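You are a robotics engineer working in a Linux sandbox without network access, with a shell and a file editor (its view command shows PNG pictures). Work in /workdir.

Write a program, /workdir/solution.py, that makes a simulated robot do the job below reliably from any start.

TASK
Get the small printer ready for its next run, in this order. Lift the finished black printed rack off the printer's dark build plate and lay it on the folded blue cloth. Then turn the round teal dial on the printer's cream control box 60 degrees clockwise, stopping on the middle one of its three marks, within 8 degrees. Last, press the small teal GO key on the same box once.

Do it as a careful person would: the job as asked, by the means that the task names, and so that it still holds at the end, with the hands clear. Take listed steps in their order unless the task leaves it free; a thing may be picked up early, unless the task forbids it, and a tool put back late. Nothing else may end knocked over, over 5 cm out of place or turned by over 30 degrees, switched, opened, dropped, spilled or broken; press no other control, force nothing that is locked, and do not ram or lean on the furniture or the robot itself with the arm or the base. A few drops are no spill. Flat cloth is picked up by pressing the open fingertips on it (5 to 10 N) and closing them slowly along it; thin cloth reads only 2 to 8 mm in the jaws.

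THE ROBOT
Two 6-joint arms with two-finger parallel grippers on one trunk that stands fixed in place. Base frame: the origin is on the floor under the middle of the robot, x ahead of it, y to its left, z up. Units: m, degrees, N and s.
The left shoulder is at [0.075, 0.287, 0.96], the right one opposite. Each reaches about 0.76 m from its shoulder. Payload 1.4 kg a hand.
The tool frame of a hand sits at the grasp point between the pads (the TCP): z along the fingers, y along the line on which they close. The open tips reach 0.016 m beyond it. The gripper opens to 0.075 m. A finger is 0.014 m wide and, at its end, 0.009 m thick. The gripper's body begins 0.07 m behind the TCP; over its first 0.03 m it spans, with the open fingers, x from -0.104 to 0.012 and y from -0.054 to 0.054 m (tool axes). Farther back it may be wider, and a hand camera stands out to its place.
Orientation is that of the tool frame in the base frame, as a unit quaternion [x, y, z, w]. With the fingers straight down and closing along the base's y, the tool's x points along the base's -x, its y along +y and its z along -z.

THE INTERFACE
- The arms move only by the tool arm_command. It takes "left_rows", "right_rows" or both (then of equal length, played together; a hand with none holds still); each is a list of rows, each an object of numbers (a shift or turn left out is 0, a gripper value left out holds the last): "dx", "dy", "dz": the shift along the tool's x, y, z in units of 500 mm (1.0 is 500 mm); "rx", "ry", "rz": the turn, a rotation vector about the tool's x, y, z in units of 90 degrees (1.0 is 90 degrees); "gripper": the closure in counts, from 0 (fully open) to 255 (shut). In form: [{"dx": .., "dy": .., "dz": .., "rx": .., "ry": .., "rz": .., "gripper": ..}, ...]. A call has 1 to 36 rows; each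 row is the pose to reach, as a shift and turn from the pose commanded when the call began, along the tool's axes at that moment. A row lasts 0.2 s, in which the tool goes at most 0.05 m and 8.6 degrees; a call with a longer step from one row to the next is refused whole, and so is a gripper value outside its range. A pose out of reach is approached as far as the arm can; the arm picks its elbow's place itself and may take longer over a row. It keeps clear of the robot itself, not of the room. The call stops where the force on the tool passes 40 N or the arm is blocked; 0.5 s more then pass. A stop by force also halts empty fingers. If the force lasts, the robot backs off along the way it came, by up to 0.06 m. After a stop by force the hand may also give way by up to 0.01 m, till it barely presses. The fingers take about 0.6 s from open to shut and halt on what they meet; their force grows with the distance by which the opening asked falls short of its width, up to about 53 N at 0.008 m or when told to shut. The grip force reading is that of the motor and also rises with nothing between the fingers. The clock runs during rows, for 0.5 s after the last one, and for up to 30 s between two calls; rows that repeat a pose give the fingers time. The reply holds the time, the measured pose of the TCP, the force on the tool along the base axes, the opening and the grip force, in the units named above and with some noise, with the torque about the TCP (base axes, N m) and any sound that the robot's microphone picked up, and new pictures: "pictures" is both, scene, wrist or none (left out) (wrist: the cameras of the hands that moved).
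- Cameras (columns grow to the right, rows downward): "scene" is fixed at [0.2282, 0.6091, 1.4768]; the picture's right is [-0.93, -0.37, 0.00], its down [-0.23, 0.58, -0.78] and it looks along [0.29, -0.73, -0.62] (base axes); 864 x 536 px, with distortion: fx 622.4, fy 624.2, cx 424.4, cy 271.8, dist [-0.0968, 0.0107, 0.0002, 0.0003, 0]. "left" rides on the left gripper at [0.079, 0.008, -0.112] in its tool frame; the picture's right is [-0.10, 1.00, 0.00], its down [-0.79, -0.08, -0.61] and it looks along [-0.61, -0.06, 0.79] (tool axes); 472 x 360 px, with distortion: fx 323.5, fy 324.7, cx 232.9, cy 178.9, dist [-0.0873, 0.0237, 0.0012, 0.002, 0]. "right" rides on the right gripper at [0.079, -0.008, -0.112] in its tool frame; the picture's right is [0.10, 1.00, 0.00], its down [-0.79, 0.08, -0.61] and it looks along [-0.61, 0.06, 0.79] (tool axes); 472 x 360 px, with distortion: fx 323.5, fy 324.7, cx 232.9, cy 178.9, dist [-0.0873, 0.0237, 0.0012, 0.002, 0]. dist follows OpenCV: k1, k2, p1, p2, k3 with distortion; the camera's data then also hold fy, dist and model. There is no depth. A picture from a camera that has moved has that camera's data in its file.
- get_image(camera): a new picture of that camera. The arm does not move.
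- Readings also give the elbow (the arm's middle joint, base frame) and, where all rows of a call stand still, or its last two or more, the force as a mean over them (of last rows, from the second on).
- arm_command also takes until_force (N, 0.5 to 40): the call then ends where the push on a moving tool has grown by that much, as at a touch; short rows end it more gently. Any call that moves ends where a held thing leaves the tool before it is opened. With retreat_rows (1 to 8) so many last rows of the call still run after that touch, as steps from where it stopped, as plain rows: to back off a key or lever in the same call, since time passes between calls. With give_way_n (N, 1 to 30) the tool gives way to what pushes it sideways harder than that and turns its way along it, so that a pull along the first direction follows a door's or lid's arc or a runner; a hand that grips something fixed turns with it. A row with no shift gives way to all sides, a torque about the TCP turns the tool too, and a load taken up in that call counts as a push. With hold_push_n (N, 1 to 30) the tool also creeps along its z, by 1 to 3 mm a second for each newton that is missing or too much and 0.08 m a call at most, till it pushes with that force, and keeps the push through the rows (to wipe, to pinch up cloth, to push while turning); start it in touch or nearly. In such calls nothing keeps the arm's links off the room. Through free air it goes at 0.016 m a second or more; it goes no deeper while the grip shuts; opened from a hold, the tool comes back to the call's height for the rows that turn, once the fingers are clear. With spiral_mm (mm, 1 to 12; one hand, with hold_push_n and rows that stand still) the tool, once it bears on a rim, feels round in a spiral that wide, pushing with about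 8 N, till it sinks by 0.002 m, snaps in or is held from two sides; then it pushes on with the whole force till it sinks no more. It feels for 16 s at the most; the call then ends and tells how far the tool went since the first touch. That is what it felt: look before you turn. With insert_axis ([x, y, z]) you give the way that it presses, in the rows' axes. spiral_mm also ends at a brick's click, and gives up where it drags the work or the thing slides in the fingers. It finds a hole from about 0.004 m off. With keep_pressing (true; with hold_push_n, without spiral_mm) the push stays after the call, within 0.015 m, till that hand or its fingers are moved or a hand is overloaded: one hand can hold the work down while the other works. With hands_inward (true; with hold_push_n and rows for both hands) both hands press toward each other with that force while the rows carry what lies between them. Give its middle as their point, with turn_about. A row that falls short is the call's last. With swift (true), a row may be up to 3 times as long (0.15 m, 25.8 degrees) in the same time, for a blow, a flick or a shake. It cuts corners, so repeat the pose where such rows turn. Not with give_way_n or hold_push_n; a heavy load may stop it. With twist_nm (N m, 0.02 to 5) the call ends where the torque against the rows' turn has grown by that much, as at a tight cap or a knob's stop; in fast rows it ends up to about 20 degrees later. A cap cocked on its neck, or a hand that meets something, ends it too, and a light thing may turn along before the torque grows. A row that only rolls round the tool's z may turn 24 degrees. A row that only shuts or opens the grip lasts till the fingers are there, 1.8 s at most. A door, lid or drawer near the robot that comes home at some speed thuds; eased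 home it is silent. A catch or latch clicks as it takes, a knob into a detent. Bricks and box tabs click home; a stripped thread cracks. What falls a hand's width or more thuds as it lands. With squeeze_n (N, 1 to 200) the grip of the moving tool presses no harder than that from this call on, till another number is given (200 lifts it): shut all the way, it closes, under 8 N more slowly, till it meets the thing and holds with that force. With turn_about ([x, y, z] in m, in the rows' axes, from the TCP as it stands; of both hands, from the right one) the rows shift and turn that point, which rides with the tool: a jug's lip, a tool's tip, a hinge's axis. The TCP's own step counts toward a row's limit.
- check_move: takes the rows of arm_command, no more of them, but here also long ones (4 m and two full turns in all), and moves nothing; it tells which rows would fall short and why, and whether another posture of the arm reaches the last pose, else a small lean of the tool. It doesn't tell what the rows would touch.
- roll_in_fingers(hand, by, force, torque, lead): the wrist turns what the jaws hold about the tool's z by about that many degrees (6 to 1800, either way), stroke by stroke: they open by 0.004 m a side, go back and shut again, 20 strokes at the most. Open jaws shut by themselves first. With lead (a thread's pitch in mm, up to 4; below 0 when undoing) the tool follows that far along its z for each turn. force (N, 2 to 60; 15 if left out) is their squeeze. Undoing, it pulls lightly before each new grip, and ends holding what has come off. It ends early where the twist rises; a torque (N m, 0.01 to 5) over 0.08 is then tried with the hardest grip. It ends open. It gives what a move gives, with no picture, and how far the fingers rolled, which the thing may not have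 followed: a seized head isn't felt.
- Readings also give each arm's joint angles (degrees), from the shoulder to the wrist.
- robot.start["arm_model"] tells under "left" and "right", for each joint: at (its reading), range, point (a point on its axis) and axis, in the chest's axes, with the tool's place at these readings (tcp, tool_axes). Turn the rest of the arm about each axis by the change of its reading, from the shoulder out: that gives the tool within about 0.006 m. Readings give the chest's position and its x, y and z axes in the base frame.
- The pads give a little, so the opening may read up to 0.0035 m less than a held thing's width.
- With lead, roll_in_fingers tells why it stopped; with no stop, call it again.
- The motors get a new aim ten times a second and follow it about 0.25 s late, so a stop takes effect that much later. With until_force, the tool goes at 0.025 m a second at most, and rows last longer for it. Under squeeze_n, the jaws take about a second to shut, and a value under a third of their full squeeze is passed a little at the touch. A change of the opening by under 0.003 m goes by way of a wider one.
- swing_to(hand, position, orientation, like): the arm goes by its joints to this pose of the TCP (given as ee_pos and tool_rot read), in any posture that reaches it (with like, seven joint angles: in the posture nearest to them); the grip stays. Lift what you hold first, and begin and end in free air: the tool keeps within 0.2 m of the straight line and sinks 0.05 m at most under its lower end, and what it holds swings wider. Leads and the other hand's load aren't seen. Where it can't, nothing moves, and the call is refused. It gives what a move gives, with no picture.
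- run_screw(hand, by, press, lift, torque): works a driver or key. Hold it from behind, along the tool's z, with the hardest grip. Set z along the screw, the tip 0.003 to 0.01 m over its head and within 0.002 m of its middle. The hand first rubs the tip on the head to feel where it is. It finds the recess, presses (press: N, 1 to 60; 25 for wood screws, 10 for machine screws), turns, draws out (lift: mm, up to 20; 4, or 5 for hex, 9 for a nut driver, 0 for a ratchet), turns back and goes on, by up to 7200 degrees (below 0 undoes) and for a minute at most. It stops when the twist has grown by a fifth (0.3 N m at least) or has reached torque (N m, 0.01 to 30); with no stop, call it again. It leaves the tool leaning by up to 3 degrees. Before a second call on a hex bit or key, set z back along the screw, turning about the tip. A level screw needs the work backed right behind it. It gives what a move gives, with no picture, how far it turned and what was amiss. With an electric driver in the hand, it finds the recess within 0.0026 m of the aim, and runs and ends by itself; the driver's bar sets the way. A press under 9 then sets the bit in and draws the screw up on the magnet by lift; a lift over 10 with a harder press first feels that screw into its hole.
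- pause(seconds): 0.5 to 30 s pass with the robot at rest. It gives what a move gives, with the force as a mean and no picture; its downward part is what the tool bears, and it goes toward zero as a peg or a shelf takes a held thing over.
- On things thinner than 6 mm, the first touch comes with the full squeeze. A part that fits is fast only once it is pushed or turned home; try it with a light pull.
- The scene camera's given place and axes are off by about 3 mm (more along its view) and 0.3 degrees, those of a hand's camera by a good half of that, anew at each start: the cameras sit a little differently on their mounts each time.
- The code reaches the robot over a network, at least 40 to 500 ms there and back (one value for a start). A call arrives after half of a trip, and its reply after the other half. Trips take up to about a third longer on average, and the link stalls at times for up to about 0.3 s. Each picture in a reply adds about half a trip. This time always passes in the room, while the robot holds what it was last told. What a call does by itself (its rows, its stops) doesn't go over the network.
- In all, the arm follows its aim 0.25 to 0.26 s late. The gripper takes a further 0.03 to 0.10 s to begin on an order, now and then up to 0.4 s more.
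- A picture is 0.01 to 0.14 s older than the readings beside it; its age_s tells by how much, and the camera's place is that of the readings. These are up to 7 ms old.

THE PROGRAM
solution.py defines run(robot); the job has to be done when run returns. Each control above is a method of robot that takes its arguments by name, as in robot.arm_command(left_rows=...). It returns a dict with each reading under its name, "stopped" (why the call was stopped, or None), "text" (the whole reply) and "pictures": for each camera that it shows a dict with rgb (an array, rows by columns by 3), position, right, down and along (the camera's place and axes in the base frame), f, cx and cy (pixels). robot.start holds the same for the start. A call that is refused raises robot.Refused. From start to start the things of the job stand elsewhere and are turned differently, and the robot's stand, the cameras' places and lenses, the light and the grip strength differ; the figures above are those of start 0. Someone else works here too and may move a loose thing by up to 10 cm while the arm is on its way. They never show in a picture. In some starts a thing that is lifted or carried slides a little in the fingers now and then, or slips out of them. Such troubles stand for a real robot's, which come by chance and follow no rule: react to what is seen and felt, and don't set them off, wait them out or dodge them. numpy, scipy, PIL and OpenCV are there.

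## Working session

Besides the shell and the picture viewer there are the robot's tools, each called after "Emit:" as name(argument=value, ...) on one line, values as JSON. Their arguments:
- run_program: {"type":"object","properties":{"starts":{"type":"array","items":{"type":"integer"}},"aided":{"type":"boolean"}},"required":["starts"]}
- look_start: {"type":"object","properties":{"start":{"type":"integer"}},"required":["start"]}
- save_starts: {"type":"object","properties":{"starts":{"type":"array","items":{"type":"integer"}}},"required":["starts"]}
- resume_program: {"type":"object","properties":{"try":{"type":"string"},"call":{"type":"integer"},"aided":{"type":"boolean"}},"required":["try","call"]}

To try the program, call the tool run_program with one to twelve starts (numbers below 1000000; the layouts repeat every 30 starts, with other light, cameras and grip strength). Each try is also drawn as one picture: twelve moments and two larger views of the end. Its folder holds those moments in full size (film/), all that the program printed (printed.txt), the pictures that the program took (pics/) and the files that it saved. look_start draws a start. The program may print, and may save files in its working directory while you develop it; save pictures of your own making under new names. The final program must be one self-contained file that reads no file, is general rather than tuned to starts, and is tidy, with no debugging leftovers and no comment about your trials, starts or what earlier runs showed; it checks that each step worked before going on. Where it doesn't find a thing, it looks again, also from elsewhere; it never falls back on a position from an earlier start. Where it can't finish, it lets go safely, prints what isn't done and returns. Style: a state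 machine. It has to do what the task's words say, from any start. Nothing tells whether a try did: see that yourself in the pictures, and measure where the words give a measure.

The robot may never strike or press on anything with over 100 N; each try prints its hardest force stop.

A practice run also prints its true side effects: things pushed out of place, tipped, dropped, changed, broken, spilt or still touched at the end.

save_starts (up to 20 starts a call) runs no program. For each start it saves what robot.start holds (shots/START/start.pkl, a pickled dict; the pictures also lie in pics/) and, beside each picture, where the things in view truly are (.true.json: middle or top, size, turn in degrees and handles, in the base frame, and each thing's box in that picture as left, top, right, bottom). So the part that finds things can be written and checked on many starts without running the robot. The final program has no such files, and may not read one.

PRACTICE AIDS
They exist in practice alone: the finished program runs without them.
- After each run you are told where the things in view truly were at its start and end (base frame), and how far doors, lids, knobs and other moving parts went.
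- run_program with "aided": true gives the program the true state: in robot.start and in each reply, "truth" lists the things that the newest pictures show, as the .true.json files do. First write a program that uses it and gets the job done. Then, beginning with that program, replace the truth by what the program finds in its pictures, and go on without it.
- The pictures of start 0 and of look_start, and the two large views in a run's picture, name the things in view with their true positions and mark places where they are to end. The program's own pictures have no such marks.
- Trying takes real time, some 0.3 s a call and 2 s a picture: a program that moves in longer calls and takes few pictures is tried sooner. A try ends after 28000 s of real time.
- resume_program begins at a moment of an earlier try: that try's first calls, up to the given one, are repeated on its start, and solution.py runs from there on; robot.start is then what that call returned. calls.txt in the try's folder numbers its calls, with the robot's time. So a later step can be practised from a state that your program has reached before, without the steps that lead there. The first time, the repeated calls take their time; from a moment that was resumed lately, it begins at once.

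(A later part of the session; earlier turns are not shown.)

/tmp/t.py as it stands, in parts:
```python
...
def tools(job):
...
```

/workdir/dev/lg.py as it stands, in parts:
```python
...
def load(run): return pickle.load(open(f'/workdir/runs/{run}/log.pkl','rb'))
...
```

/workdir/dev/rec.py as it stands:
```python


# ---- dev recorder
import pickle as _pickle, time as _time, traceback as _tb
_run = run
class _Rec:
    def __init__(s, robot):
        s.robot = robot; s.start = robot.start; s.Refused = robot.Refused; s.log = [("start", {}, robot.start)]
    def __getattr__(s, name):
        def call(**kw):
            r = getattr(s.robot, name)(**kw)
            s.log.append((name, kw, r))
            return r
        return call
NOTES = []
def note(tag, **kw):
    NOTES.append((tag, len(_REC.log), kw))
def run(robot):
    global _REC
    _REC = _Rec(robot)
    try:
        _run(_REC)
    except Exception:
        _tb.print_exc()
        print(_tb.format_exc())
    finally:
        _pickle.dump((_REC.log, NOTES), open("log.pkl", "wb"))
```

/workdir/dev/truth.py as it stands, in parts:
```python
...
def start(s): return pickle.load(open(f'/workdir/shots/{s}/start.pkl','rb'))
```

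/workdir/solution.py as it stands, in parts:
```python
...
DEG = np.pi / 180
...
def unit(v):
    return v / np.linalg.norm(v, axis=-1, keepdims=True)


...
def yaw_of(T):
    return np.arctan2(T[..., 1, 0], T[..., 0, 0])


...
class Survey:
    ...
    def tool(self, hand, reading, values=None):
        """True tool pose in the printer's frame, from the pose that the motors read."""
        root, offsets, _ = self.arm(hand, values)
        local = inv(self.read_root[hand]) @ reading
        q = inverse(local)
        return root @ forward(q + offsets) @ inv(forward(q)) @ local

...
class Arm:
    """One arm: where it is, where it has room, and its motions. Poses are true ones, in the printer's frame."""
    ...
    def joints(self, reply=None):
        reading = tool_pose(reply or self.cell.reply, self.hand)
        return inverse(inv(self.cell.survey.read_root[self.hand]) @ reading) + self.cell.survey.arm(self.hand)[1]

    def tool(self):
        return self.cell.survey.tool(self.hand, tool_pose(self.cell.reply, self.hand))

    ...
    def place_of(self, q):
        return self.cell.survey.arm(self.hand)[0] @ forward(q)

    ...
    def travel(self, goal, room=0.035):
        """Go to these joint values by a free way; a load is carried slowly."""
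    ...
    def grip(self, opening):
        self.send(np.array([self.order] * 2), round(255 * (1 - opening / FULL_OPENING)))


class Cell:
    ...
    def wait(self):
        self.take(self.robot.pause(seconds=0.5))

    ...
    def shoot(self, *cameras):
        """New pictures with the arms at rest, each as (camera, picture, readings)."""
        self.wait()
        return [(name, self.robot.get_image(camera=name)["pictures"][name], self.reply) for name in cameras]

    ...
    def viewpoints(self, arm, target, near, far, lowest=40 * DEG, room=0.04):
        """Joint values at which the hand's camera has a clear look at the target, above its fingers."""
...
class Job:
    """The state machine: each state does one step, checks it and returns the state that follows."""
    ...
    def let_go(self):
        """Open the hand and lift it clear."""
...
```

View /workdir/dev/z.png

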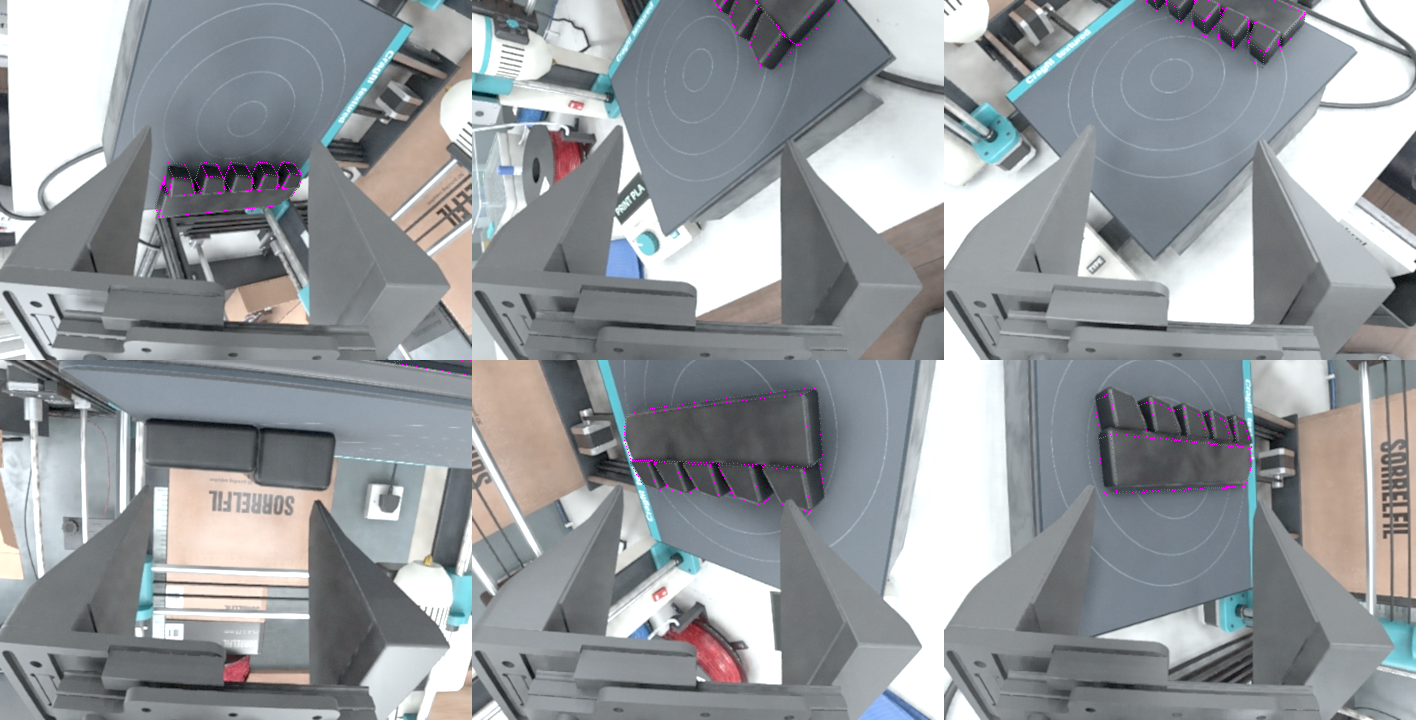

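```bash
cd /workdir && cp -r dev/src dev/src_v2 && cat > dev/inj_data.py <<'EOF'


# ---- dev: let go of the rack on the way, then take pictures
_DROPS = [-0.085, -0.07, -0.05, -0.025, 0.0, 0.025, 0.04, 0.055, 0.07, 0.085, 0.10, 0.115]
import os as _os
def _drop_y():
    f = "/tmp/inj_counter"
    try:
        k = int(open(f).read())
    except Exception:
        k = None
    if k is None:
        return None
    open(f, "w").write(str(k + 1))
    return _DROPS[k % len(_DROPS)]
class _Stop(Exception): pass
_follow = Arm.follow
_S = dict(done=False)
def _follow2(self, tools, pace=1.0):
    if self.load is not None and not _S['done']:
        ys = (tools @ self.load)[:, 1, 3]
        if ys.max() > _S['y'] and ys[0] < _S['y']:
            _S['done'] = True
            _follow(self, tools[:np.argmax(ys > _S['y'])], pace)
            note('inject', y=_S['y'], rack=self.tool() @ self.load)
            print('inject', _S['y'], np.round((self.tool() @ self.load)[:3, 3] * 1000), round(yaw_of(self.tool() @ self.load) / DEG))
            self.grip(0.070)
            self.cell.wait()
            raise _Stop()
    _follow(self, tools, pace)
Arm.follow = _follow2
def run(robot):
    seed = int(abs(robot.start['right_ee_pos'][0]) * 1e4 + abs(robot.start['left_ee_pos'][1]) * 1e4)
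    _S['done'] = False
    _S['y'] = _DROPS[seed % len(_DROPS)]
    job = Job(robot)
    try:
        job.run()
    except _Stop:
        cell, arm = job.cell, job.arm
        target = (arm.tool() @ arm.load)[:3, 3] * (1, 1, 0) + (0, 0, 0.80)
        job.let_go()
        eyes = []
        for k in range(5):
            q = cell.viewpoints(arm, target, 0.22, 0.32)
            if not len(q): q = cell.viewpoints(arm, target, 0.22, 0.47, lowest=25 * DEG)
            e = unit((arm.place_of(q) @ cell.survey.arm(arm.hand)[2])[:, :3, 3] - target)
            nov = np.min([np.linalg.norm(e - o, axis=1) for o in eyes], 0) if eyes else e[:, 2]
            b = np.argmax(8 * nov - 0.5 * np.linalg.norm(q - arm.joints(), axis=1))
            eyes.append(e[b])
            try:
                arm.travel(q[b])
            except Trouble as t:
                print(t); continue
            cell.shoot(arm.hand); note('look')
            if k in (0, 4): cell.shoot('scene'); note('look')
EOF
cat dev/src/*.py dev/inj_data.py dev/rec.py > solution.py; python -c "import ast;ast.parse(open('solution.py').read())"; python - <<'EOF'
import pickle
D=[-0.085, -0.07, -0.05, -0.025, 0.0, 0.025, 0.04, 0.055, 0.07, 0.085, 0.10, 0.115]
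for s in range(40):
    st=pickle.load(open(f'/workdir/shots/{s}/start.pkl','rb'))
    seed = int(abs(st['right_ee_pos'][0]) * 1e4 + abs(st['left_ee_pos'][1]) * 1e4)
    print(s,D[seed%12],st['right_ee_pos'],end=' | ')
EOF
```

```text
0 0.085 [0.2928, -0.1582, 1.0283] | 1 0.0 [0.3009, -0.147, 1.0288] | 2 0.055 [0.2461, -0.116, 1.029] | 3 -0.07 [0.2996, -0.1443, 1.0284] | 4 0.115 [0.2889, -0.1655, 1.0289] | 5 -0.07 [0.2609, -0.463, 1.0258] | 6 0.115 [0.2711, -0.1946, 1.0292] | 7 0.085 [0.2561, -0.0969, 1.0285] | 8 -0.025 [0.3044, -0.2513, 1.0291] | 9 0.055 [0.2909, -0.1622, 1.0282] | 10 0.085 [0.2856, -0.1702, 1.0291] | 11 0.07 [0.2569, -0.0945, 1.0281] | 12 0.055 [0.2867, -0.171, 1.0279] | 13 0.0 [0.2331, -0.4936, 1.0271] | 14 0.115 [0.2625, -0.4592, 1.0256] | 15 -0.05 [0.2965, -0.1522, 1.029] | 16 0.025 [0.2613, -0.4603, 1.027] | 17 0.055 [0.2295, -0.497, 1.0278] | 18 0.1 [0.2973, -0.1525, 1.0291] | 19 0.04 [0.2709, -0.4503, 1.0265] | 20 -0.07 [0.2522, -0.112, 1.0294] | 21 0.085 [0.3155, -0.2371, 1.029] | 22 0.0 [0.2798, -0.1827, 1.0287] | 23 0.025 [0.2511, -0.4723, 1.0267] | 24 -0.085 [0.3964, -0.2998, 0.8844] | 25 -0.07 [0.2452, -0.4818, 1.0256] | 26 0.07 [0.2248, -0.5008, 1.0281] | 27 0.025 [0.281, -0.1777, 1.0288] | 28 0.0 [0.3986, -0.2991, 0.8843] | 29 -0.05 [0.2625, -0.4605, 1.0249] | 30 0.04 [0.2537, -0.1004, 1.0286] | 31 0.085 [0.3015, -0.1458, 1.0285] | 32 0.115 [0.2784, -0.1824, 1.0283] | 33 0.1 [0.2656, -0.4572, 1.0261] | 34 0.055 [0.2748, -0.1878, 1.0284] | 35 0.0 [0.3029, -0.1416, 1.028] | 36 -0.085 [0.2747, -0.1877, 1.0288] | 37 0.025 [0.251, -0.1096, 1.0282] | 38 -0.07 [0.2716, -0.1929, 1.0288] | 39 0.055 [0.3013, -0.1448, 1.0281] | 
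```

Emit:
run_program(starts=[36,20,29,8,22,23,30,12,26,10,18,14], aided=true)

```text
start 36: the program ran to its end; ended at 106 s after 65 calls; force stops 0; side effects: tool rack on the floor; picture: runs/029_start36/film.png
truly, at the start (base frame, m): printed tool rack middle [0.7, -0.168, 0.86], turned 132.0 degrees; folded cleaning cloth middle [0.412, 0.069, 0.77], turned 126.0 degrees; small printer dial middle [0.57, -0.053, 0.803], turned to 0.0 degrees (shut 0.0, open 120.0); go key middle [0.597, -0.094, 0.794], slid to -0.0 (shut 0.0, open 0.002); usb stick middle [0.403, 0.354, 0.764], turned -25.0 degrees; printed enclosure middle [0.385, 0.485, 0.771], turned -45.0 degrees; nozzle dish middle [0.463, 0.414, 0.767], turned 45.0 degrees; brass nozzle middle [0.471, 0.422, 0.769], turned -45.0 degrees; art brush middle [0.246, 0.501, 0.765], turned -43.0 degrees; marker pen middle [0.251, 0.534, 0.769], turned -48.0 degrees; crimson pla spool middle [0.59, 0.308, 0.81], turned -25.0 degrees; dryer dial middle [0.404, 0.563, 0.784], turned to 0.0 degrees (shut 0.0, open 120.0); printed plaque middle [0.302, 0.564, 0.767], turned -45.0 degrees; printed sensor case middle [0.509, 0.488, 0.768], turned -54.0 degrees; dryer start key middle [0.365, 0.612, 0.786], slid to -0.0 (shut 0.0, open 0.002); glue stick middle [0.534, 0.569, 0.808], turned -45.0 degrees
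truly, at the end (base frame, m): printed tool rack middle [-0.341, -1.081, 0.009], turned -142.0 degrees; folded cleaning cloth middle [0.412, 0.069, 0.77], turned 126.0 degrees; small printer dial middle [0.57, -0.053, 0.803], turned to 0.2 degrees (shut 0.0, open 120.0); go key middle [0.597, -0.094, 0.794], slid to -0.0 (shut 0.0, open 0.002); small printer type key middle [0.62, -0.074, 0.805], slid to -0.0 (shut 0.0, open 0.002); small printer head middle [0.788, 0.002, 0.984], slid to 0.0 (shut -0.015, open 0.21); slate build plate middle [0.791, -0.143, 0.849], turned -45.0 degrees; small printer beam middle [0.832, -0.014, 0.986], slid to 0.0 (shut -0.08, open 0.08); small printer bed middle [0.787, -0.141, 0.837], slid to 0.0 (shut 0.0, open 0.17); small printer feed tube middle [0.691, 0.087, 1.117]; art brush middle [0.246, 0.501, 0.765], turned -43.0 degrees; marker pen middle [0.251, 0.534, 0.769], turned -48.0 degrees; printed plaque middle [0.302, 0.564, 0.767], turned -45.0 degrees; printed enclosure middle [0.385, 0.485, 0.771], turned -45.0 degrees; filler tin lid middle [0.165, 0.61, 0.762], turned -20.0 degrees; filler tin middle [0.233, 0.636, 0.771], turned -45.0 degrees
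truly, parts that move: small printer dial turns from 0 (shut) to 120 (open) degrees: 0 at the start, 0 to 0.2 on the way, 0.2 at the end; go key slides from 0 (shut) to 2 (open) mm: -0 at the start, -0 to -0 on the way, -0 at the end; dryer dial turns from 0 (shut) to 120 (open) degrees: 0 at the start, 0 to 0 on the way, 0 at the end; dryer start key slides from 0 (shut) to 2 (open) mm: -0 at the start, -0 to -0 on the way, -0 at the end; bench scale tare button slides from 0 (shut) to 2 (open) mm: -0 at the start, -0 to -0 on the way, -0 at the end; small printer type key slides from 0 (shut) to 2 (open) mm: -0 at the start, -0 to -0 on the way, -0 at the end; small printer bed slides from 0 (shut) to 170 (open) mm: 0 at the start, 0 to 0 on the way, 0 at the end; small printer head slides from -15 (shut) to 210 (open) mm: 0 at the start, 0 to 0 on the way, 0 at the end
inject -0.085 [104. -89. 876.] 135

start 20: the program ran to its end; ended at 184 s after 84 calls; force stops 0; side effects: none; picture: runs/029_start20/film.png
truly, at the start (base frame, m): printed tool rack middle [0.719, -0.028, 0.86], turned 45.0 degrees; folded cleaning cloth middle [0.406, 0.168, 0.77], turned 145.0 degrees; small printer dial middle [0.535, 0.053, 0.803], turned to 0.0 degrees (shut 0.0, open 120.0); go key middle [0.562, 0.012, 0.794], slid to -0.0 (shut 0.0, open 0.002); small printer type key middle [0.585, 0.032, 0.805], slid to -0.0 (shut 0.0, open 0.002); small printer feed tube middle [0.655, 0.193, 1.117]
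truly, at the end (base frame, m): printed tool rack middle [0.647, 0.073, 0.848], turned 62.0 degrees; folded cleaning cloth middle [0.406, 0.168, 0.77], turned 145.0 degrees; small printer dial middle [0.535, 0.053, 0.803], turned to 0.0 degrees (shut 0.0, open 120.0); go key middle [0.562, 0.012, 0.794], slid to -0.0 (shut 0.0, open 0.002); small printer type key middle [0.585, 0.032, 0.805], slid to -0.0 (shut 0.0, open 0.002); small printer bed middle [0.752, -0.035, 0.837], slid to 0.0001 (shut 0.0, open 0.17); small printer head middle [0.752, 0.108, 0.984], slid to 0.0 (shut -0.015, open 0.21); slate build plate middle [0.756, -0.037, 0.849], turned -45.0 degrees; small printer power switch middle [0.7, 0.223, 0.85], turned to 12.0 degrees (shut -12.0, open 12.0); small printer beam middle [0.797, 0.092, 0.986], slid to 0.0 (shut -0.08, open 0.08); small printer feed tube middle [0.655, 0.193, 1.117]; art brush middle [0.21, 0.607, 0.765], turned -43.0 degrees; usb stick middle [0.368, 0.46, 0.764], turned -25.0 degrees; printed enclosure middle [0.35, 0.591, 0.771], turned -45.0 degrees; marker pen middle [0.215, 0.64, 0.769], turned -48.0 degrees; nozzle dish middle [0.428, 0.52, 0.767], turned 45.0 degrees
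truly, parts that move: small printer dial turns from 0 (shut) to 120 (open) degrees: 0 at the start, 0 to 0 on the way, 0 at the end; go key slides from 0 (shut) to 2 (open) mm: -0 at the start, -0 to -0 on the way, -0 at the end; small printer type key slides from 0 (shut) to 2 (open) mm: -0 at the start, -0 to -0 on the way, -0 at the end; bench scale tare button slides from 0 (shut) to 2 (open) mm: -0 at the start, -0 to -0 on the way, -0 at the end; dryer lid turns from 0 (shut) to 95 (open) degrees: -0 at the start, -0 to -0 on the way, -0 at the end; small printer bed slides from 0 (shut) to 170 (open) mm: 0 at the start, 0 to 0.1 on the way, 0.1 at the end; small printer head slides from -15 (shut) to 210 (open) mm: 0 at the start, 0 to 0 on the way, 0 at the end; small printer power switch turns from -12 (shut) to 12 (open) degrees: 12 at the start, 12 to 12 on the way, 12 at the end
inject -0.07 [104. -73. 874.] -9

start 29: the program ran to its end; ended at 136 s after 67 calls; force stops 0; side effects: none; picture: runs/029_start29/film.png
truly, at the start (base frame, m): printed tool rack middle [0.684, -0.063, 0.86], turned 45.0 degrees; folded cleaning cloth middle [0.338, 0.173, 0.77], turned 165.0 degrees; small printer dial middle [0.499, 0.017, 0.803], turned to 0.0 degrees (shut 0.0, open 120.0); go key middle [0.527, -0.023, 0.794], slid to -0.0 (shut 0.0, open 0.002); small printer feed tube middle [0.62, 0.158, 1.117]; small printer type key middle [0.549, -0.003, 0.805], slid to -0.0 (shut 0.0, open 0.002); usb stick middle [0.332, 0.424, 0.764], turned -25.0 degrees; crimson pla spool middle [0.52, 0.379, 0.81], turned -25.0 degrees
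truly, at the end (base frame, m): printed tool rack middle [0.614, 0.058, 0.836], turned 43.0 degrees; folded cleaning cloth middle [0.338, 0.173, 0.77], turned 165.0 degrees; small printer dial middle [0.499, 0.017, 0.803], turned to 0.0 degrees (shut 0.0, open 120.0); go key middle [0.527, -0.023, 0.794], slid to -0.0 (shut 0.0, open 0.002); small printer type key middle [0.549, -0.003, 0.805], slid to -0.0 (shut 0.0, open 0.002); small printer power switch middle [0.664, 0.187, 0.85], turned to 12.0 degrees (shut -12.0, open 12.0); small printer head middle [0.717, 0.073, 0.984], slid to 0.0 (shut -0.015, open 0.21); small printer feed tube middle [0.62, 0.158, 1.117]; small printer beam middle [0.761, 0.057, 0.986], slid to 0.0 (shut -0.08, open 0.08); small printer bed middle [0.717, -0.07, 0.837], slid to 0.0007 (shut 0.0, open 0.17); slate build plate middle [0.721, -0.072, 0.85], turned -45.0 degrees; usb stick middle [0.332, 0.424, 0.764], turned -25.0 degrees; printed enclosure middle [0.314, 0.555, 0.771], turned -45.0 degrees; art brush middle [0.175, 0.571, 0.765], turned -43.0 degrees; marker pen middle [0.18, 0.605, 0.769], turned -48.0 degrees; nozzle dish middle [0.392, 0.485, 0.767], turned 45.0 degrees
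truly, parts that move: small printer dial turns from 0 (shut) to 120 (open) degrees: 0 at the start, 0 to 0 on the way, 0 at the end; go key slides from 0 (shut) to 2 (open) mm: -0 at the start, -0 to -0 on the way, -0 at the end; small printer type key slides from 0 (shut) to 2 (open) mm: -0 at the start, -0 to -0 on the way, -0 at the end; dryer dial turns from 0 (shut) to 120 (open) degrees: 0 at the start, 0 to 0 on the way, 0 at the end; dryer start key slides from 0 (shut) to 2 (open) mm: -0 at the start, -0 to -0 on the way, -0 at the end; small printer bed slides from 0 (shut) to 170 (open) mm: 0 at the start, 0 to 0.7 on the way, 0.7 at the end; small printer head slides from -15 (shut) to 210 (open) mm: 0 at the start, 0 to 0 on the way, 0 at the end; small printer beam slides from -80 (shut) to 80 (open) mm: 0 at the start, 0 to 0 on the way, 0 at the end
inject -0.05 [106. -53. 877.] -2

start 8: the program ran to its end; ended at 134 s after 72 calls; force stops 0; side effects: none; picture: runs/029_start8/film.png
truly, at the start (base frame, m): printed tool rack middle [0.688, -0.208, 0.86], turned 139.0 degrees; folded cleaning cloth middle [0.395, 0.039, 0.77], turned 76.0 degrees; small printer dial middle [0.535, -0.089, 0.803], turned to 0.0 degrees (shut 0.0, open 120.0); go key middle [0.562, -0.129, 0.794], slid to -0.0 (shut 0.0, open 0.002); usb stick middle [0.368, 0.318, 0.764], turned -25.0 degrees; brass nozzle middle [0.419, 0.369, 0.769], turned -45.0 degrees; printed enclosure middle [0.35, 0.449, 0.771], turned -45.0 degrees; nozzle dish middle [0.428, 0.378, 0.767], turned 45.0 degrees; brass nozzle middle [0.436, 0.386, 0.769], turned -45.0 degrees; art brush middle [0.211, 0.465, 0.765], turned -43.0 degrees; crimson pla spool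 middle [0.555, 0.272, 0.81], turned -25.0 degrees; marker pen middle [0.216, 0.499, 0.769], turned -48.0 degrees; dryer dial middle [0.369, 0.528, 0.784], turned to 0.0 degrees (shut 0.0, open 120.0); printed sensor case middle [0.474, 0.453, 0.768], turned -54.0 degrees; printed plaque middle [0.267, 0.528, 0.767], turned -45.0 degrees; dryer start key middle [0.33, 0.577, 0.786], slid to -0.0 (shut 0.0, open 0.002)
truly, at the end (base frame, m): printed tool rack middle [0.621, -0.008, 0.816], turned -155.0 degrees; folded cleaning cloth middle [0.395, 0.039, 0.77], turned 76.0 degrees; small printer dial middle [0.535, -0.089, 0.803], turned to 0.0 degrees (shut 0.0, open 120.0); go key middle [0.562, -0.129, 0.794], slid to -0.0 (shut 0.0, open 0.002); small printer type key middle [0.585, -0.11, 0.805], slid to -0.0 (shut 0.0, open 0.002); small printer head middle [0.752, -0.034, 0.984], slid to 0.0 (shut -0.015, open 0.21); slate build plate middle [0.756, -0.179, 0.849], turned -45.0 degrees; small printer bed middle [0.752, -0.177, 0.837], slid to 0.0 (shut 0.0, open 0.17); small printer beam middle [0.797, -0.049, 0.986], slid to 0.0 (shut -0.08, open 0.08); marker pen middle [0.216, 0.499, 0.769], turned -48.0 degrees; art brush middle [0.211, 0.465, 0.765], turned -43.0 degrees; small printer feed tube middle [0.655, 0.051, 1.117]; printed plaque middle [0.267, 0.528, 0.767], turned -45.0 degrees; printed enclosure middle [0.35, 0.449, 0.771], turned -45.0 degrees; dryer start key middle [0.33, 0.577, 0.786], slid to -0.0 (shut 0.0, open 0.002); filler tin middle [0.198, 0.601, 0.771], turned -45.0 degrees
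truly, parts that move: small printer dial turns from 0 (shut) to 120 (open) degrees: 0 at the start, 0 to 0 on the way, 0 at the end; go key slides from 0 (shut) to 2 (open) mm: -0 at the start, -0 to -0 on the way, -0 at the end; dryer dial turns from 0 (shut) to 120 (open) degrees: 0 at the start, 0 to 0 on the way, 0 at the end; dryer start key slides from 0 (shut) to 2 (open) mm: -0 at the start, -0 to -0 on the way, -0 at the end; dryer lid turns from 0 (shut) to 95 (open) degrees: -0 at the start, -0 to -0 on the way, -0 at the end; small printer type key slides from 0 (shut) to 2 (open) mm: -0 at the start, -0 to -0 on the way, -0 at the end; small printer bed slides from 0 (shut) to 170 (open) mm: 0 at the start, 0 to 0 on the way, 0 at the end; small printer head slides from -15 (shut) to 210 (open) mm: 0 at the start, 0 to 0 on the way, 0 at the end
inject -0.025 [106. -27. 878.] 159

start 22: the program ran to its end; ended at 1686 s after 288 calls; force stops 0; side effects: tool rack was dropped, not set down; picture: runs/029_start22/film.png
truly, at the start (base frame, m): printed tool rack middle [0.719, -0.098, 0.86], turned 45.0 degrees; folded cleaning cloth middle [0.427, 0.078, 0.77], turned 24.0 degrees; small printer dial middle [0.535, -0.018, 0.803], turned to 0.0 degrees (shut 0.0, open 120.0); go key middle [0.562, -0.059, 0.794], slid to -0.0 (shut 0.0, open 0.002); small printer type key middle [0.585, -0.039, 0.805], slid to -0.0 (shut 0.0, open 0.002); small printer feed tube middle [0.655, 0.122, 1.117]; usb stick middle [0.368, 0.389, 0.764], turned -25.0 degrees; crimson pla spool middle [0.555, 0.343, 0.81], turned -25.0 degrees
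truly, at the end (base frame, m): printed tool rack middle [0.616, 0.111, 0.806], turned 39.0 degrees; folded cleaning cloth middle [0.427, 0.078, 0.77], turned 24.0 degrees; small printer dial middle [0.535, -0.018, 0.803], turned to 0.0 degrees (shut 0.0, open 120.0); go key middle [0.562, -0.059, 0.794], slid to -0.0 (shut 0.0, open 0.002); printed enclosure middle [0.35, 0.52, 0.771], turned -45.0 degrees; usb stick middle [0.368, 0.389, 0.764], turned -25.0 degrees; dryer dial middle [0.369, 0.598, 0.784], turned to 0.0 degrees (shut 0.0, open 120.0); brass nozzle middle [0.418, 0.44, 0.769], turned -45.0 degrees; nozzle dish middle [0.428, 0.449, 0.767], turned 45.0 degrees; printed sensor case middle [0.474, 0.523, 0.768], turned -54.0 degrees; dryer lid middle [0.407, 0.747, 0.884], turned to -0.0 degrees (shut 0.0, open 95.0); glue stick middle [0.498, 0.605, 0.808], turned -45.0 degrees; crimson pla spool middle [0.555, 0.343, 0.81], turned -25.0 degrees; filament dryer middle [0.413, 0.753, 0.796], turned -45.0 degrees
truly, parts that move: small printer dial turns from 0 (shut) to 120 (open) degrees: 0 at the start, 0 to 0 on the way, 0 at the end; go key slides from 0 (shut) to 2 (open) mm: -0 at the start, -0 to -0 on the way, -0 at the end; small printer type key slides from 0 (shut) to 2 (open) mm: -0 at the start, -0 to -0 on the way, -0 at the end; dryer dial turns from 0 (shut) to 120 (open) degrees: 0 at the start, 0 to 0 on the way, 0 at the end; dryer lid turns from 0 (shut) to 95 (open) degrees: -0 at the start, -0 to -0 on the way, -0 at the end; small printer bed slides from 0 (shut) to 170 (open) mm: 0 at the start, 0 to 0.3 on the way, 0.3 at the end; small printer head slides from -15 (shut) to 210 (open) mm: 0 at the start, 0 to 0 on the way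, 0 at the end; small printer power switch turns from -12 (shut) to 12 (open) degrees: 12 at the start, 12 to 12 on the way, 12 at the end
lay_rack: the right arm was stopped: stopped in row 9 (right hand): the held thing left the tool; the commanded pose is now the measured one
lay_rack: the right arm was stopped: stopped in row 15 (right hand): the held thing left the tool; the commanded pose is now the measured one
find_things: the rack is not to be seen
find_things: the rack is not to be seen
find_things: the rack is not to be seen
find_things: the rack is not to be seen
find_things: the rack is not to be seen
find_things: the rack is not to be seen
find_things: the rack is not to be seen
find_things: the rack is not to be seen
Not done: lay the rack on the cloth; turn the dial to its middle mark; press GO

start 23: the program ran to its end; ended at 127 s after 65 calls; force stops 0; side effects: none; picture: runs/029_start23/film.png
truly, at the start (base frame, m): printed tool rack middle [0.649, -0.099, 0.86], turned 45.0 degrees; folded cleaning cloth middle [0.254, 0.18, 0.77], turned 72.0 degrees; small printer dial middle [0.464, -0.018, 0.803], turned to 0.0 degrees (shut 0.0, open 120.0); go key middle [0.491, -0.059, 0.794], slid to -0.0 (shut 0.0, open 0.002); small printer feed tube middle [0.585, 0.122, 1.117]; small printer type key middle [0.514, -0.039, 0.805], slid to -0.0 (shut 0.0, open 0.002); usb stick middle [0.297, 0.389, 0.764], turned -25.0 degrees; crimson pla spool middle [0.484, 0.343, 0.81], turned -25.0 degrees; small printer power switch middle [0.629, 0.152, 0.85], turned to 12.0 degrees (shut -12.0, open 12.0); small printer head middle [0.682, 0.037, 0.984], slid to 0.0 (shut -0.015, open 0.21); small printer head cable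 middle [0.661, 0.102, 1.186]
truly, at the end (base frame, m): printed tool rack middle [0.478, 0.014, 0.828], turned 91.0 degrees; folded cleaning cloth middle [0.254, 0.18, 0.77], turned 72.0 degrees; small printer dial middle [0.464, -0.018, 0.803], turned to 0.4 degrees (shut 0.0, open 120.0); go key middle [0.491, -0.059, 0.794], slid to -0.0 (shut 0.0, open 0.002); small printer type key middle [0.514, -0.039, 0.805], slid to -0.0 (shut 0.0, open 0.002); printed enclosure middle [0.279, 0.52, 0.771], turned -45.0 degrees; small printer head middle [0.682, 0.037, 0.984], slid to 0.0 (shut -0.015, open 0.21); art brush middle [0.14, 0.536, 0.765], turned -43.0 degrees; usb stick middle [0.297, 0.389, 0.764], turned -25.0 degrees; small printer feed tube middle [0.585, 0.122, 1.117]; small printer power switch middle [0.629, 0.152, 0.85], turned to 12.0 degrees (shut -12.0, open 12.0); marker pen middle [0.145, 0.569, 0.769], turned -48.0 degrees; dryer dial middle [0.298, 0.598, 0.784], turned to 0.0 degrees (shut 0.0, open 120.0); printed plaque middle [0.196, 0.599, 0.767], turned -45.0 degrees; nozzle dish middle [0.357, 0.449, 0.767], turned 45.0 degrees; small printer bed middle [0.681, -0.106, 0.837], slid to 0.0001 (shut 0.0, open 0.17)
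truly, parts that move: small printer dial turns from 0 (shut) to 120 (open) degrees: 0 at the start, 0 to 0.5 on the way, 0.4 at the end; go key slides from 0 (shut) to 2 (open) mm: -0 at the start, -0 to -0 on the way, -0 at the end; small printer type key slides from 0 (shut) to 2 (open) mm: -0 at the start, -0 to -0 on the way, -0 at the end; small printer power switch turns from -12 (shut) to 12 (open) degrees: 12 at the start, 12 to 12 on the way, 12 at the end; small printer head slides from -15 (shut) to 210 (open) mm: 0 at the start, 0 to 0 on the way, 0 at the end; dryer dial turns from 0 (shut) to 120 (open) degrees: 0 at the start, 0 to 0 on the way, 0 at the end; dryer start key slides from 0 (shut) to 2 (open) mm: -0 at the start, -0 to -0 on the way, -0 at the end; dryer lid turns from 0 (shut) to 95 (open) degrees: -0 at the start, -0 to -0 on the way, -0 at the end
inject 0.025 [ 66.  18. 864.] 39

start 30: the program ran to its end; ended at 133 s after 72 calls; force stops 0; side effects: none; picture: runs/029_start30/film.png
truly, at the start (base frame, m): printed tool rack middle [0.755, -0.063, 0.86], turned 45.0 degrees; folded cleaning cloth middle [0.454, 0.126, 0.77], turned -104.0 degrees; small printer dial middle [0.57, 0.017, 0.803], turned to 0.0 degrees (shut 0.0, open 120.0); go key middle [0.597, -0.023, 0.794], slid to -0.0 (shut 0.0, open 0.002); small printer type key middle [0.62, -0.003, 0.805], slid to -0.0 (shut 0.0, open 0.002); usb stick middle [0.403, 0.424, 0.764], turned -25.0 degrees
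truly, at the end (base frame, m): printed tool rack middle [0.618, 0.154, 0.792], turned 49.0 degrees; folded cleaning cloth middle [0.452, 0.126, 0.77], turned -104.0 degrees; small printer dial middle [0.57, 0.017, 0.803], turned to 0.0 degrees (shut 0.0, open 120.0); go key middle [0.597, -0.023, 0.794], slid to -0.0 (shut 0.0, open 0.002); small printer type key middle [0.62, -0.003, 0.805], slid to -0.0 (shut 0.0, open 0.002); small printer head middle [0.788, 0.073, 0.984], slid to 0.0 (shut -0.015, open 0.21); small printer power switch middle [0.735, 0.187, 0.85], turned to 12.0 degrees (shut -12.0, open 12.0); small printer bed middle [0.787, -0.07, 0.837], slid to 0.0 (shut 0.0, open 0.17); slate build plate middle [0.791, -0.073, 0.849], turned -45.0 degrees; small printer feed tube middle [0.691, 0.158, 1.117]; small printer beam middle [0.832, 0.057, 0.986], slid to 0.0 (shut -0.08, open 0.08); art brush middle [0.246, 0.571, 0.765], turned -43.0 degrees; marker pen middle [0.251, 0.605, 0.769], turned -48.0 degrees; printed enclosure middle [0.385, 0.555, 0.771], turned -45.0 degrees; printed plaque middle [0.302, 0.634, 0.767], turned -45.0 degrees; usb stick middle [0.403, 0.424, 0.764], turned -25.0 degrees
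truly, parts that move: small printer dial turns from 0 (shut) to 120 (open) degrees: 0 at the start, 0 to 0 on the way, 0 at the end; go key slides from 0 (shut) to 2 (open) mm: -0 at the start, -0 to -0 on the way, -0 at the end; small printer type key slides from 0 (shut) to 2 (open) mm: -0 at the start, -0 to -0 on the way, -0 at the end; dryer dial turns from 0 (shut) to 120 (open) degrees: 0 at the start, 0 to 0 on the way, 0 at the end; dryer start key slides from 0 (shut) to 2 (open) mm: -0 at the start, -0 to -0 on the way, -0 at the end; bench scale tare button slides from 0 (shut) to 2 (open) mm: -0 at the start, -0 to -0 on the way, -0 at the end; small printer bed slides from 0 (shut) to 170 (open) mm: 0 at the start, 0 to 0 on the way, 0 at the end; small printer head slides from -15 (shut) to 210 (open) mm: 0 at the start, 0 to 0 on the way, 0 at the end
inject 0.04 [105.  35. 873.] -1

start 12: the program ran to its end; ended at 133 s after 66 calls; force stops 0; side effects: none; picture: runs/029_start12/film.png
truly, at the start (base frame, m): printed tool rack middle [0.755, -0.134, 0.86], turned 45.0 degrees; folded cleaning cloth middle [0.414, 0.069, 0.77], turned 82.0 degrees; small printer dial middle [0.57, -0.053, 0.803], turned to 0.0 degrees (shut 0.0, open 120.0); go key middle [0.597, -0.094, 0.794], slid to -0.0 (shut 0.0, open 0.002); usb stick middle [0.403, 0.354, 0.764], turned -25.0 degrees; printed enclosure middle [0.385, 0.485, 0.771], turned -45.0 degrees; nozzle dish middle [0.463, 0.414, 0.767], turned 45.0 degrees; art brush middle [0.246, 0.501, 0.765], turned -43.0 degrees; marker pen middle [0.251, 0.534, 0.769], turned -48.0 degrees; crimson pla spool middle [0.59, 0.308, 0.81], turned -25.0 degrees; printed plaque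 middle [0.302, 0.564, 0.767], turned -45.0 degrees; dryer dial middle [0.404, 0.563, 0.784], turned to 0.0 degrees (shut 0.0, open 120.0); printed sensor case middle [0.509, 0.488, 0.768], turned -54.0 degrees; small printer type key middle [0.62, -0.074, 0.805], slid to -0.0 (shut 0.0, open 0.002); glue stick middle [0.534, 0.569, 0.808], turned -45.0 degrees; filler tin middle [0.233, 0.636, 0.771], turned -45.0 degrees
truly, at the end (base frame, m): printed tool rack middle [0.57, 0.102, 0.769], turned 59.0 degrees; folded cleaning cloth middle [0.412, 0.069, 0.77], turned 82.0 degrees; small printer dial middle [0.57, -0.053, 0.803], turned to 0.0 degrees (shut 0.0, open 120.0); go key middle [0.597, -0.094, 0.794], slid to -0.0 (shut 0.0, open 0.002); small printer type key middle [0.62, -0.074, 0.805], slid to -0.0 (shut 0.0, open 0.002); small printer power switch middle [0.735, 0.117, 0.85], turned to 12.0 degrees (shut -12.0, open 12.0); art brush middle [0.246, 0.501, 0.765], turned -43.0 degrees; marker pen middle [0.251, 0.534, 0.769], turned -48.0 degrees; small printer head middle [0.788, 0.002, 0.984], slid to 0.0 (shut -0.015, open 0.21); small printer feed tube middle [0.691, 0.087, 1.117]; printed plaque middle [0.302, 0.564, 0.767], turned -45.0 degrees; crimson pla spool middle [0.59, 0.308, 0.81], turned -25.0 degrees; printed enclosure middle [0.385, 0.485, 0.771], turned -45.0 degrees; filler tin lid middle [0.165, 0.61, 0.762], turned -20.0 degrees; filler tin middle [0.233, 0.636, 0.771], turned -45.0 degrees; small printer beam middle [0.832, -0.014, 0.986], slid to 0.0 (shut -0.08, open 0.08)
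truly, parts that move: small printer dial turns from 0 (shut) to 120 (open) degrees: 0 at the start, 0 to 0 on the way, 0 at the end; go key slides from 0 (shut) to 2 (open) mm: -0 at the start, -0 to -0 on the way, -0 at the end; dryer dial turns from 0 (shut) to 120 (open) degrees: 0 at the start, 0 to 0 on the way, 0 at the end; small printer type key slides from 0 (shut) to 2 (open) mm: -0 at the start, -0 to -0 on the way, -0 at the end; dryer lid turns from 0 (shut) to 95 (open) degrees: -0 at the start, -0 to -0 on the way, -0 at the end; small printer bed slides from 0 (shut) to 170 (open) mm: 0 at the start, 0 to 0.1 on the way, 0.1 at the end; small printer head slides from -15 (shut) to 210 (open) mm: 0 at the start, 0 to 0 on the way, 0 at the end; small printer power switch turns from -12 (shut) to 12 (open) degrees: 12 at the start, 12 to 12 on the way, 12 at the end
inject 0.055 [104.  50. 876.] -1

start 26: the program ran to its end; ended at 261 s after 136 calls; force stops 0; side effects: none; picture: runs/029_start26/film.png
truly, at the start (base frame, m): printed tool rack middle [0.662, -0.211, 0.86], turned 142.0 degrees; folded cleaning cloth middle [0.392, 0.071, 0.77], turned -153.0 degrees; small printer dial middle [0.535, -0.089, 0.803], turned to 0.0 degrees (shut 0.0, open 120.0); go key middle [0.562, -0.129, 0.794], slid to -0.0 (shut 0.0, open 0.002); usb stick middle [0.368, 0.318, 0.764], turned -25.0 degrees; brass nozzle middle [0.418, 0.369, 0.769], turned -45.0 degrees; printed enclosure middle [0.35, 0.449, 0.771], turned -45.0 degrees; nozzle dish middle [0.428, 0.378, 0.767], turned 45.0 degrees; brass nozzle middle [0.435, 0.386, 0.769], turned -45.0 degrees; art brush middle [0.211, 0.465, 0.765], turned -43.0 degrees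; crimson pla spool middle [0.555, 0.272, 0.81], turned -25.0 degrees; marker pen middle [0.215, 0.499, 0.769], turned -48.0 degrees; dryer dial middle [0.369, 0.528, 0.784], turned to 0.0 degrees (shut 0.0, open 120.0); printed sensor case middle [0.474, 0.453, 0.768], turned -54.0 degrees; printed plaque middle [0.266, 0.528, 0.767], turned -45.0 degrees; dryer start key middle [0.329, 0.577, 0.786], slid to -0.0 (shut 0.0, open 0.002)
truly, at the end (base frame, m): printed tool rack middle [0.394, 0.07, 0.79], turned 159.0 degrees; folded cleaning cloth middle [0.392, 0.071, 0.77], turned -153.0 degrees; small printer dial middle [0.535, -0.089, 0.803], turned to 58.4 degrees (shut 0.0, open 120.0); go key middle [0.562, -0.129, 0.794], slid to -0.0 (shut 0.0, open 0.002); marker pen middle [0.215, 0.499, 0.769], turned -48.0 degrees; art brush middle [0.211, 0.465, 0.765], turned -43.0 degrees; printed plaque middle [0.266, 0.528, 0.767], turned -45.0 degrees; dryer start key middle [0.329, 0.577, 0.786], slid to -0.0 (shut 0.0, open 0.002); filler tin middle [0.198, 0.601, 0.771], turned -45.0 degrees; printed enclosure middle [0.35, 0.449, 0.771], turned -45.0 degrees; filler tin lid middle [0.129, 0.575, 0.762], turned -20.0 degrees; dryer dial middle [0.369, 0.528, 0.784], turned to 0.0 degrees (shut 0.0, open 120.0); dryer lid middle [0.407, 0.676, 0.884], turned to -0.0 degrees (shut 0.0, open 95.0); bench scale tare button middle [0.073, 0.632, 0.779], slid to -0.0 (shut 0.0, open 0.002); usb stick middle [0.368, 0.318, 0.764], turned -25.0 degrees; brass nozzle middle [0.418, 0.369, 0.769], turned -45.0 degrees
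truly, parts that move: small printer dial turns from 0 (shut) to 120 (open) degrees: 0 at the start, 0 to 58.4 on the way, 58.4 at the end; go key slides from 0 (shut) to 2 (open) mm: -0 at the start, -0 to 1.6 on the way, -0 at the end; dryer dial turns from 0 (shut) to 120 (open) degrees: 0 at the start, 0 to 0 on the way, 0 at the end; dryer start key slides from 0 (shut) to 2 (open) mm: -0 at the start, -0 to -0 on the way, -0 at the end; dryer lid turns from 0 (shut) to 95 (open) degrees: -0 at the start, -0 to -0 on the way, -0 at the end; bench scale tare button slides from 0 (shut) to 2 (open) mm: -0 at the start, -0 to -0 on the way, -0 at the end; small printer type key slides from 0 (shut) to 2 (open) mm: -0 at the start, -0 to -0 on the way, -0 at the end; small printer bed slides from 0 (shut) to 170 (open) mm: 0 at the start, 0 to 0.4 on the way, 0.4 at the end
lay_rack: the right arm was stopped: stopped in row 14 (right hand): the held thing left the tool; the commanded pose is now the measured one
The printer is ready.

start 10: the program ran to its end; ended at 149 s after 69 calls; force stops 0; side effects: tool rack was dropped, not set down; picture: runs/029_start10/film.png
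truly, at the start (base frame, m): printed tool rack middle [0.684, -0.134, 0.86], turned 45.0 degrees; folded cleaning cloth middle [0.373, 0.081, 0.77], turned 88.0 degrees; small printer dial middle [0.5, -0.053, 0.803], turned to 0.0 degrees (shut 0.0, open 120.0); go key middle [0.527, -0.094, 0.794], slid to -0.0 (shut 0.0, open 0.002); small printer type key middle [0.549, -0.074, 0.805], slid to -0.0 (shut 0.0, open 0.002); small printer feed tube middle [0.62, 0.087, 1.117]; usb stick middle [0.332, 0.354, 0.764], turned -25.0 degrees; crimson pla spool middle [0.52, 0.308, 0.81], turned -25.0 degrees; nozzle dish middle [0.392, 0.414, 0.767], turned 45.0 degrees
truly, at the end (base frame, m): printed tool rack middle [0.507, 0.071, 0.781], turned 44.0 degrees; folded cleaning cloth middle [0.373, 0.082, 0.77], turned 88.0 degrees; small printer dial middle [0.5, -0.053, 0.803], turned to 0.0 degrees (shut 0.0, open 120.0); go key middle [0.527, -0.094, 0.794], slid to -0.0 (shut 0.0, open 0.002); small printer type key middle [0.549, -0.074, 0.805], slid to -0.0 (shut 0.0, open 0.002); art brush middle [0.175, 0.501, 0.765], turned -43.0 degrees; marker pen middle [0.18, 0.534, 0.769], turned -48.0 degrees; printed enclosure middle [0.314, 0.484, 0.771], turned -45.0 degrees; printed plaque middle [0.231, 0.564, 0.767], turned -45.0 degrees; small printer feed tube middle [0.62, 0.087, 1.117]; dryer dial middle [0.334, 0.563, 0.784], turned to 0.0 degrees (shut 0.0, open 120.0); small printer head middle [0.717, 0.002, 0.984], slid to 0.0 (shut -0.015, open 0.21); usb stick middle [0.332, 0.354, 0.764], turned -25.0 degrees; filler tin middle [0.162, 0.636, 0.771], turned -45.0 degrees; filler tin lid middle [0.094, 0.61, 0.762], turned -20.0 degrees; nozzle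 dish middle [0.392, 0.414, 0.767], turned 45.0 degrees
truly, parts that move: small printer dial turns from 0 (shut) to 120 (open) degrees: 0 at the start, 0 to 0 on the way, 0 at the end; go key slides from 0 (shut) to 2 (open) mm: -0 at the start, -0 to -0 on the way, -0 at the end; small printer type key slides from 0 (shut) to 2 (open) mm: -0 at the start, -0 to -0 on the way, -0 at the end; dryer dial turns from 0 (shut) to 120 (open) degrees: 0 at the start, 0 to 0 on the way, 0 at the end; dryer lid turns from 0 (shut) to 95 (open) degrees: -0 at the start, -0 to -0 on the way, -0 at the end; small printer head slides from -15 (shut) to 210 (open) mm: 0 at the start, 0 to 0 on the way, 0 at the end; small printer bed slides from 0 (shut) to 170 (open) mm: 0 at the start, 0 to 0 on the way, 0 at the end; small printer power switch turns from -12 (shut) to 12 (open) degrees: 12 at the start, 12 to 12 on the way, 12 at the end
inject 0.085 [ 88.  83. 871.] 1

start 18: the program ran to its end; ended at 1894 s after 302 calls; force stops 0; side effects: none; picture: runs/029_start18/film.png
truly, at the start (base frame, m): printed tool rack middle [0.719, -0.098, 0.86], turned 45.0 degrees; folded cleaning cloth middle [0.401, 0.069, 0.77], turned -145.0 degrees; small printer dial middle [0.535, -0.018, 0.803], turned to 0.0 degrees (shut 0.0, open 120.0); go key middle [0.562, -0.059, 0.794], slid to -0.0 (shut 0.0, open 0.002); usb stick middle [0.368, 0.389, 0.764], turned -25.0 degrees; brass nozzle middle [0.418, 0.44, 0.769], turned -45.0 degrees; nozzle dish middle [0.428, 0.449, 0.767], turned 45.0 degrees; brass nozzle middle [0.435, 0.457, 0.769], turned -45.0 degrees; crimson pla spool middle [0.555, 0.343, 0.81], turned -25.0 degrees; printed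 enclosure middle [0.35, 0.52, 0.771], turned -45.0 degrees; art brush middle [0.211, 0.536, 0.765], turned -43.0 degrees; small printer type key middle [0.585, -0.039, 0.805], slid to -0.0 (shut 0.0, open 0.002); printed sensor case middle [0.474, 0.523, 0.768], turned -54.0 degrees; marker pen middle [0.215, 0.569, 0.769], turned -48.0 degrees; printed plaque middle [0.266, 0.599, 0.767], turned -45.0 degrees; small printer feed tube middle [0.655, 0.122, 1.117]
truly, at the end (base frame, m): printed tool rack middle [0.613, 0.112, 0.806], turned 70.0 degrees; folded cleaning cloth middle [0.401, 0.069, 0.77], turned -145.0 degrees; small printer dial middle [0.535, -0.018, 0.803], turned to 0.0 degrees (shut 0.0, open 120.0); go key middle [0.562, -0.059, 0.794], slid to -0.0 (shut 0.0, open 0.002); art brush middle [0.211, 0.536, 0.765], turned -43.0 degrees; marker pen middle [0.215, 0.569, 0.769], turned -48.0 degrees; printed enclosure middle [0.35, 0.52, 0.771], turned -45.0 degrees; printed plaque middle [0.266, 0.599, 0.767], turned -45.0 degrees; usb stick middle [0.368, 0.389, 0.764], turned -25.0 degrees; brass nozzle middle [0.418, 0.44, 0.769], turned -45.0 degrees; nozzle dish middle [0.428, 0.449, 0.767], turned 45.0 degrees; brass nozzle middle [0.435, 0.457, 0.769], turned -45.0 degrees; filler tin middle [0.198, 0.672, 0.771], turned -45.0 degrees; filler tin lid middle [0.129, 0.646, 0.762], turned -20.0 degrees; printed sensor case middle [0.474, 0.523, 0.768], turned -54.0 degrees; dryer lid middle [0.407, 0.747, 0.884], turned to -0.0 degrees (shut 0.0, open 95.0)
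truly, parts that move: small printer dial turns from 0 (shut) to 120 (open) degrees: 0 at the start, 0 to 0 on the way, 0 at the end; go key slides from 0 (shut) to 2 (open) mm: -0 at the start, -0 to -0 on the way, -0 at the end; small printer type key slides from 0 (shut) to 2 (open) mm: -0 at the start, -0 to -0 on the way, -0 at the end; dryer lid turns from 0 (shut) to 95 (open) degrees: -0 at the start, -0 to -0 on the way, -0 at the end; small printer head slides from -15 (shut) to 210 (open) mm: 0 at the start, 0 to 0 on the way, 0 at the end; small printer bed slides from 0 (shut) to 170 (open) mm: 0 at the start, 0 to 0.1 on the way, 0.1 at the end; small printer power switch turns from -12 (shut) to 12 (open) degrees: 12 at the start, 12 to 12 on the way, 12 at the end; small printer beam slides from -80 (shut) to 80 (open) mm: 0 at the start, 0 to 0 on the way, 0 at the end
lay_rack: the right arm was stopped: stopped in row 18 (right hand): the held thing left the tool; the commanded pose is now the measured one
find_things: the rack is not to be seen
find_things: the rack is not to be seen
find_things: the rack is not to be seen
find_things: the rack is not to be seen
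find_things: the rack is not to be seen
find_things: the rack is not to be seen
find_things: the rack is not to be seen
find_things: the rack is not to be seen
find_things: the rack is not to be seen
Not done: lay the rack on the cloth; turn the dial to its middle mark; press GO

start 14: the program ran to its end; ended at 151 s after 66 calls; force stops 0; side effects: tool rack was dropped, not set down; picture: runs/029_start14/film.png
truly, at the start (base frame, m): printed tool rack middle [0.755, -0.063, 0.86], turned 45.0 degrees; folded cleaning cloth middle [0.393, 0.194, 0.77], turned 10.0 degrees; small printer dial middle [0.57, 0.017, 0.803], turned to 0.0 degrees (shut 0.0, open 120.0); go key middle [0.597, -0.023, 0.794], slid to -0.0 (shut 0.0, open 0.002); small printer type key middle [0.62, -0.004, 0.805], slid to -0.0 (shut 0.0, open 0.002); small printer feed tube middle [0.691, 0.157, 1.117]; usb stick middle [0.403, 0.424, 0.764], turned -25.0 degrees
truly, at the end (base frame, m): printed tool rack middle [0.554, 0.15, 0.77], turned 54.0 degrees; folded cleaning cloth middle [0.393, 0.194, 0.77], turned 10.0 degrees; small printer dial middle [0.57, 0.017, 0.803], turned to 0.0 degrees (shut 0.0, open 120.0); go key middle [0.597, -0.023, 0.794], slid to -0.0 (shut 0.0, open 0.002); small printer type key middle [0.62, -0.004, 0.805], slid to -0.0 (shut 0.0, open 0.002); small printer power switch middle [0.735, 0.187, 0.85], turned to 12.0 degrees (shut -12.0, open 12.0); art brush middle [0.246, 0.571, 0.765], turned -43.0 degrees; small printer head middle [0.788, 0.073, 0.984], slid to 0.0 (shut -0.015, open 0.21); marker pen middle [0.251, 0.605, 0.769], turned -48.0 degrees; small printer bed middle [0.787, -0.071, 0.837],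 slid to 0.0 (shut 0.0, open 0.17); slate build plate middle [0.791, -0.073, 0.849], turned -45.0 degrees; small printer feed tube middle [0.691, 0.157, 1.117]; printed enclosure middle [0.385, 0.555, 0.771], turned -45.0 degrees; usb stick middle [0.403, 0.424, 0.764], turned -25.0 degrees; printed plaque middle [0.302, 0.634, 0.767], turned -45.0 degrees; small printer beam middle [0.832, 0.057, 0.986], slid to 0.0 (shut -0.08, open 0.08)
truly, parts that move: small printer dial turns from 0 (shut) to 120 (open) degrees: 0 at the start, 0 to 0 on the way, 0 at the end; go key slides from 0 (shut) to 2 (open) mm: -0 at the start, -0 to -0 on the way, -0 at the end; small printer type key slides from 0 (shut) to 2 (open) mm: -0 at the start, -0 to -0 on the way, -0 at the end; dryer dial turns from 0 (shut) to 120 (open) degrees: 0 at the start, 0 to 0 on the way, 0 at the end; dryer start key slides from 0 (shut) to 2 (open) mm: -0 at the start, -0 to -0 on the way, -0 at the end; bench scale tare button slides from 0 (shut) to 2 (open) mm: -0 at the start, -0 to -0 on the way, -0 at the end; small printer bed slides from 0 (shut) to 170 (open) mm: 0 at the start, 0 to 0 on the way, 0 at the end; small printer head slides from -15 (shut) to 210 (open) mm: 0 at the start, 0 to 0 on the way, 0 at the end
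inject 0.115 [ 76. 110. 859.] 8
```

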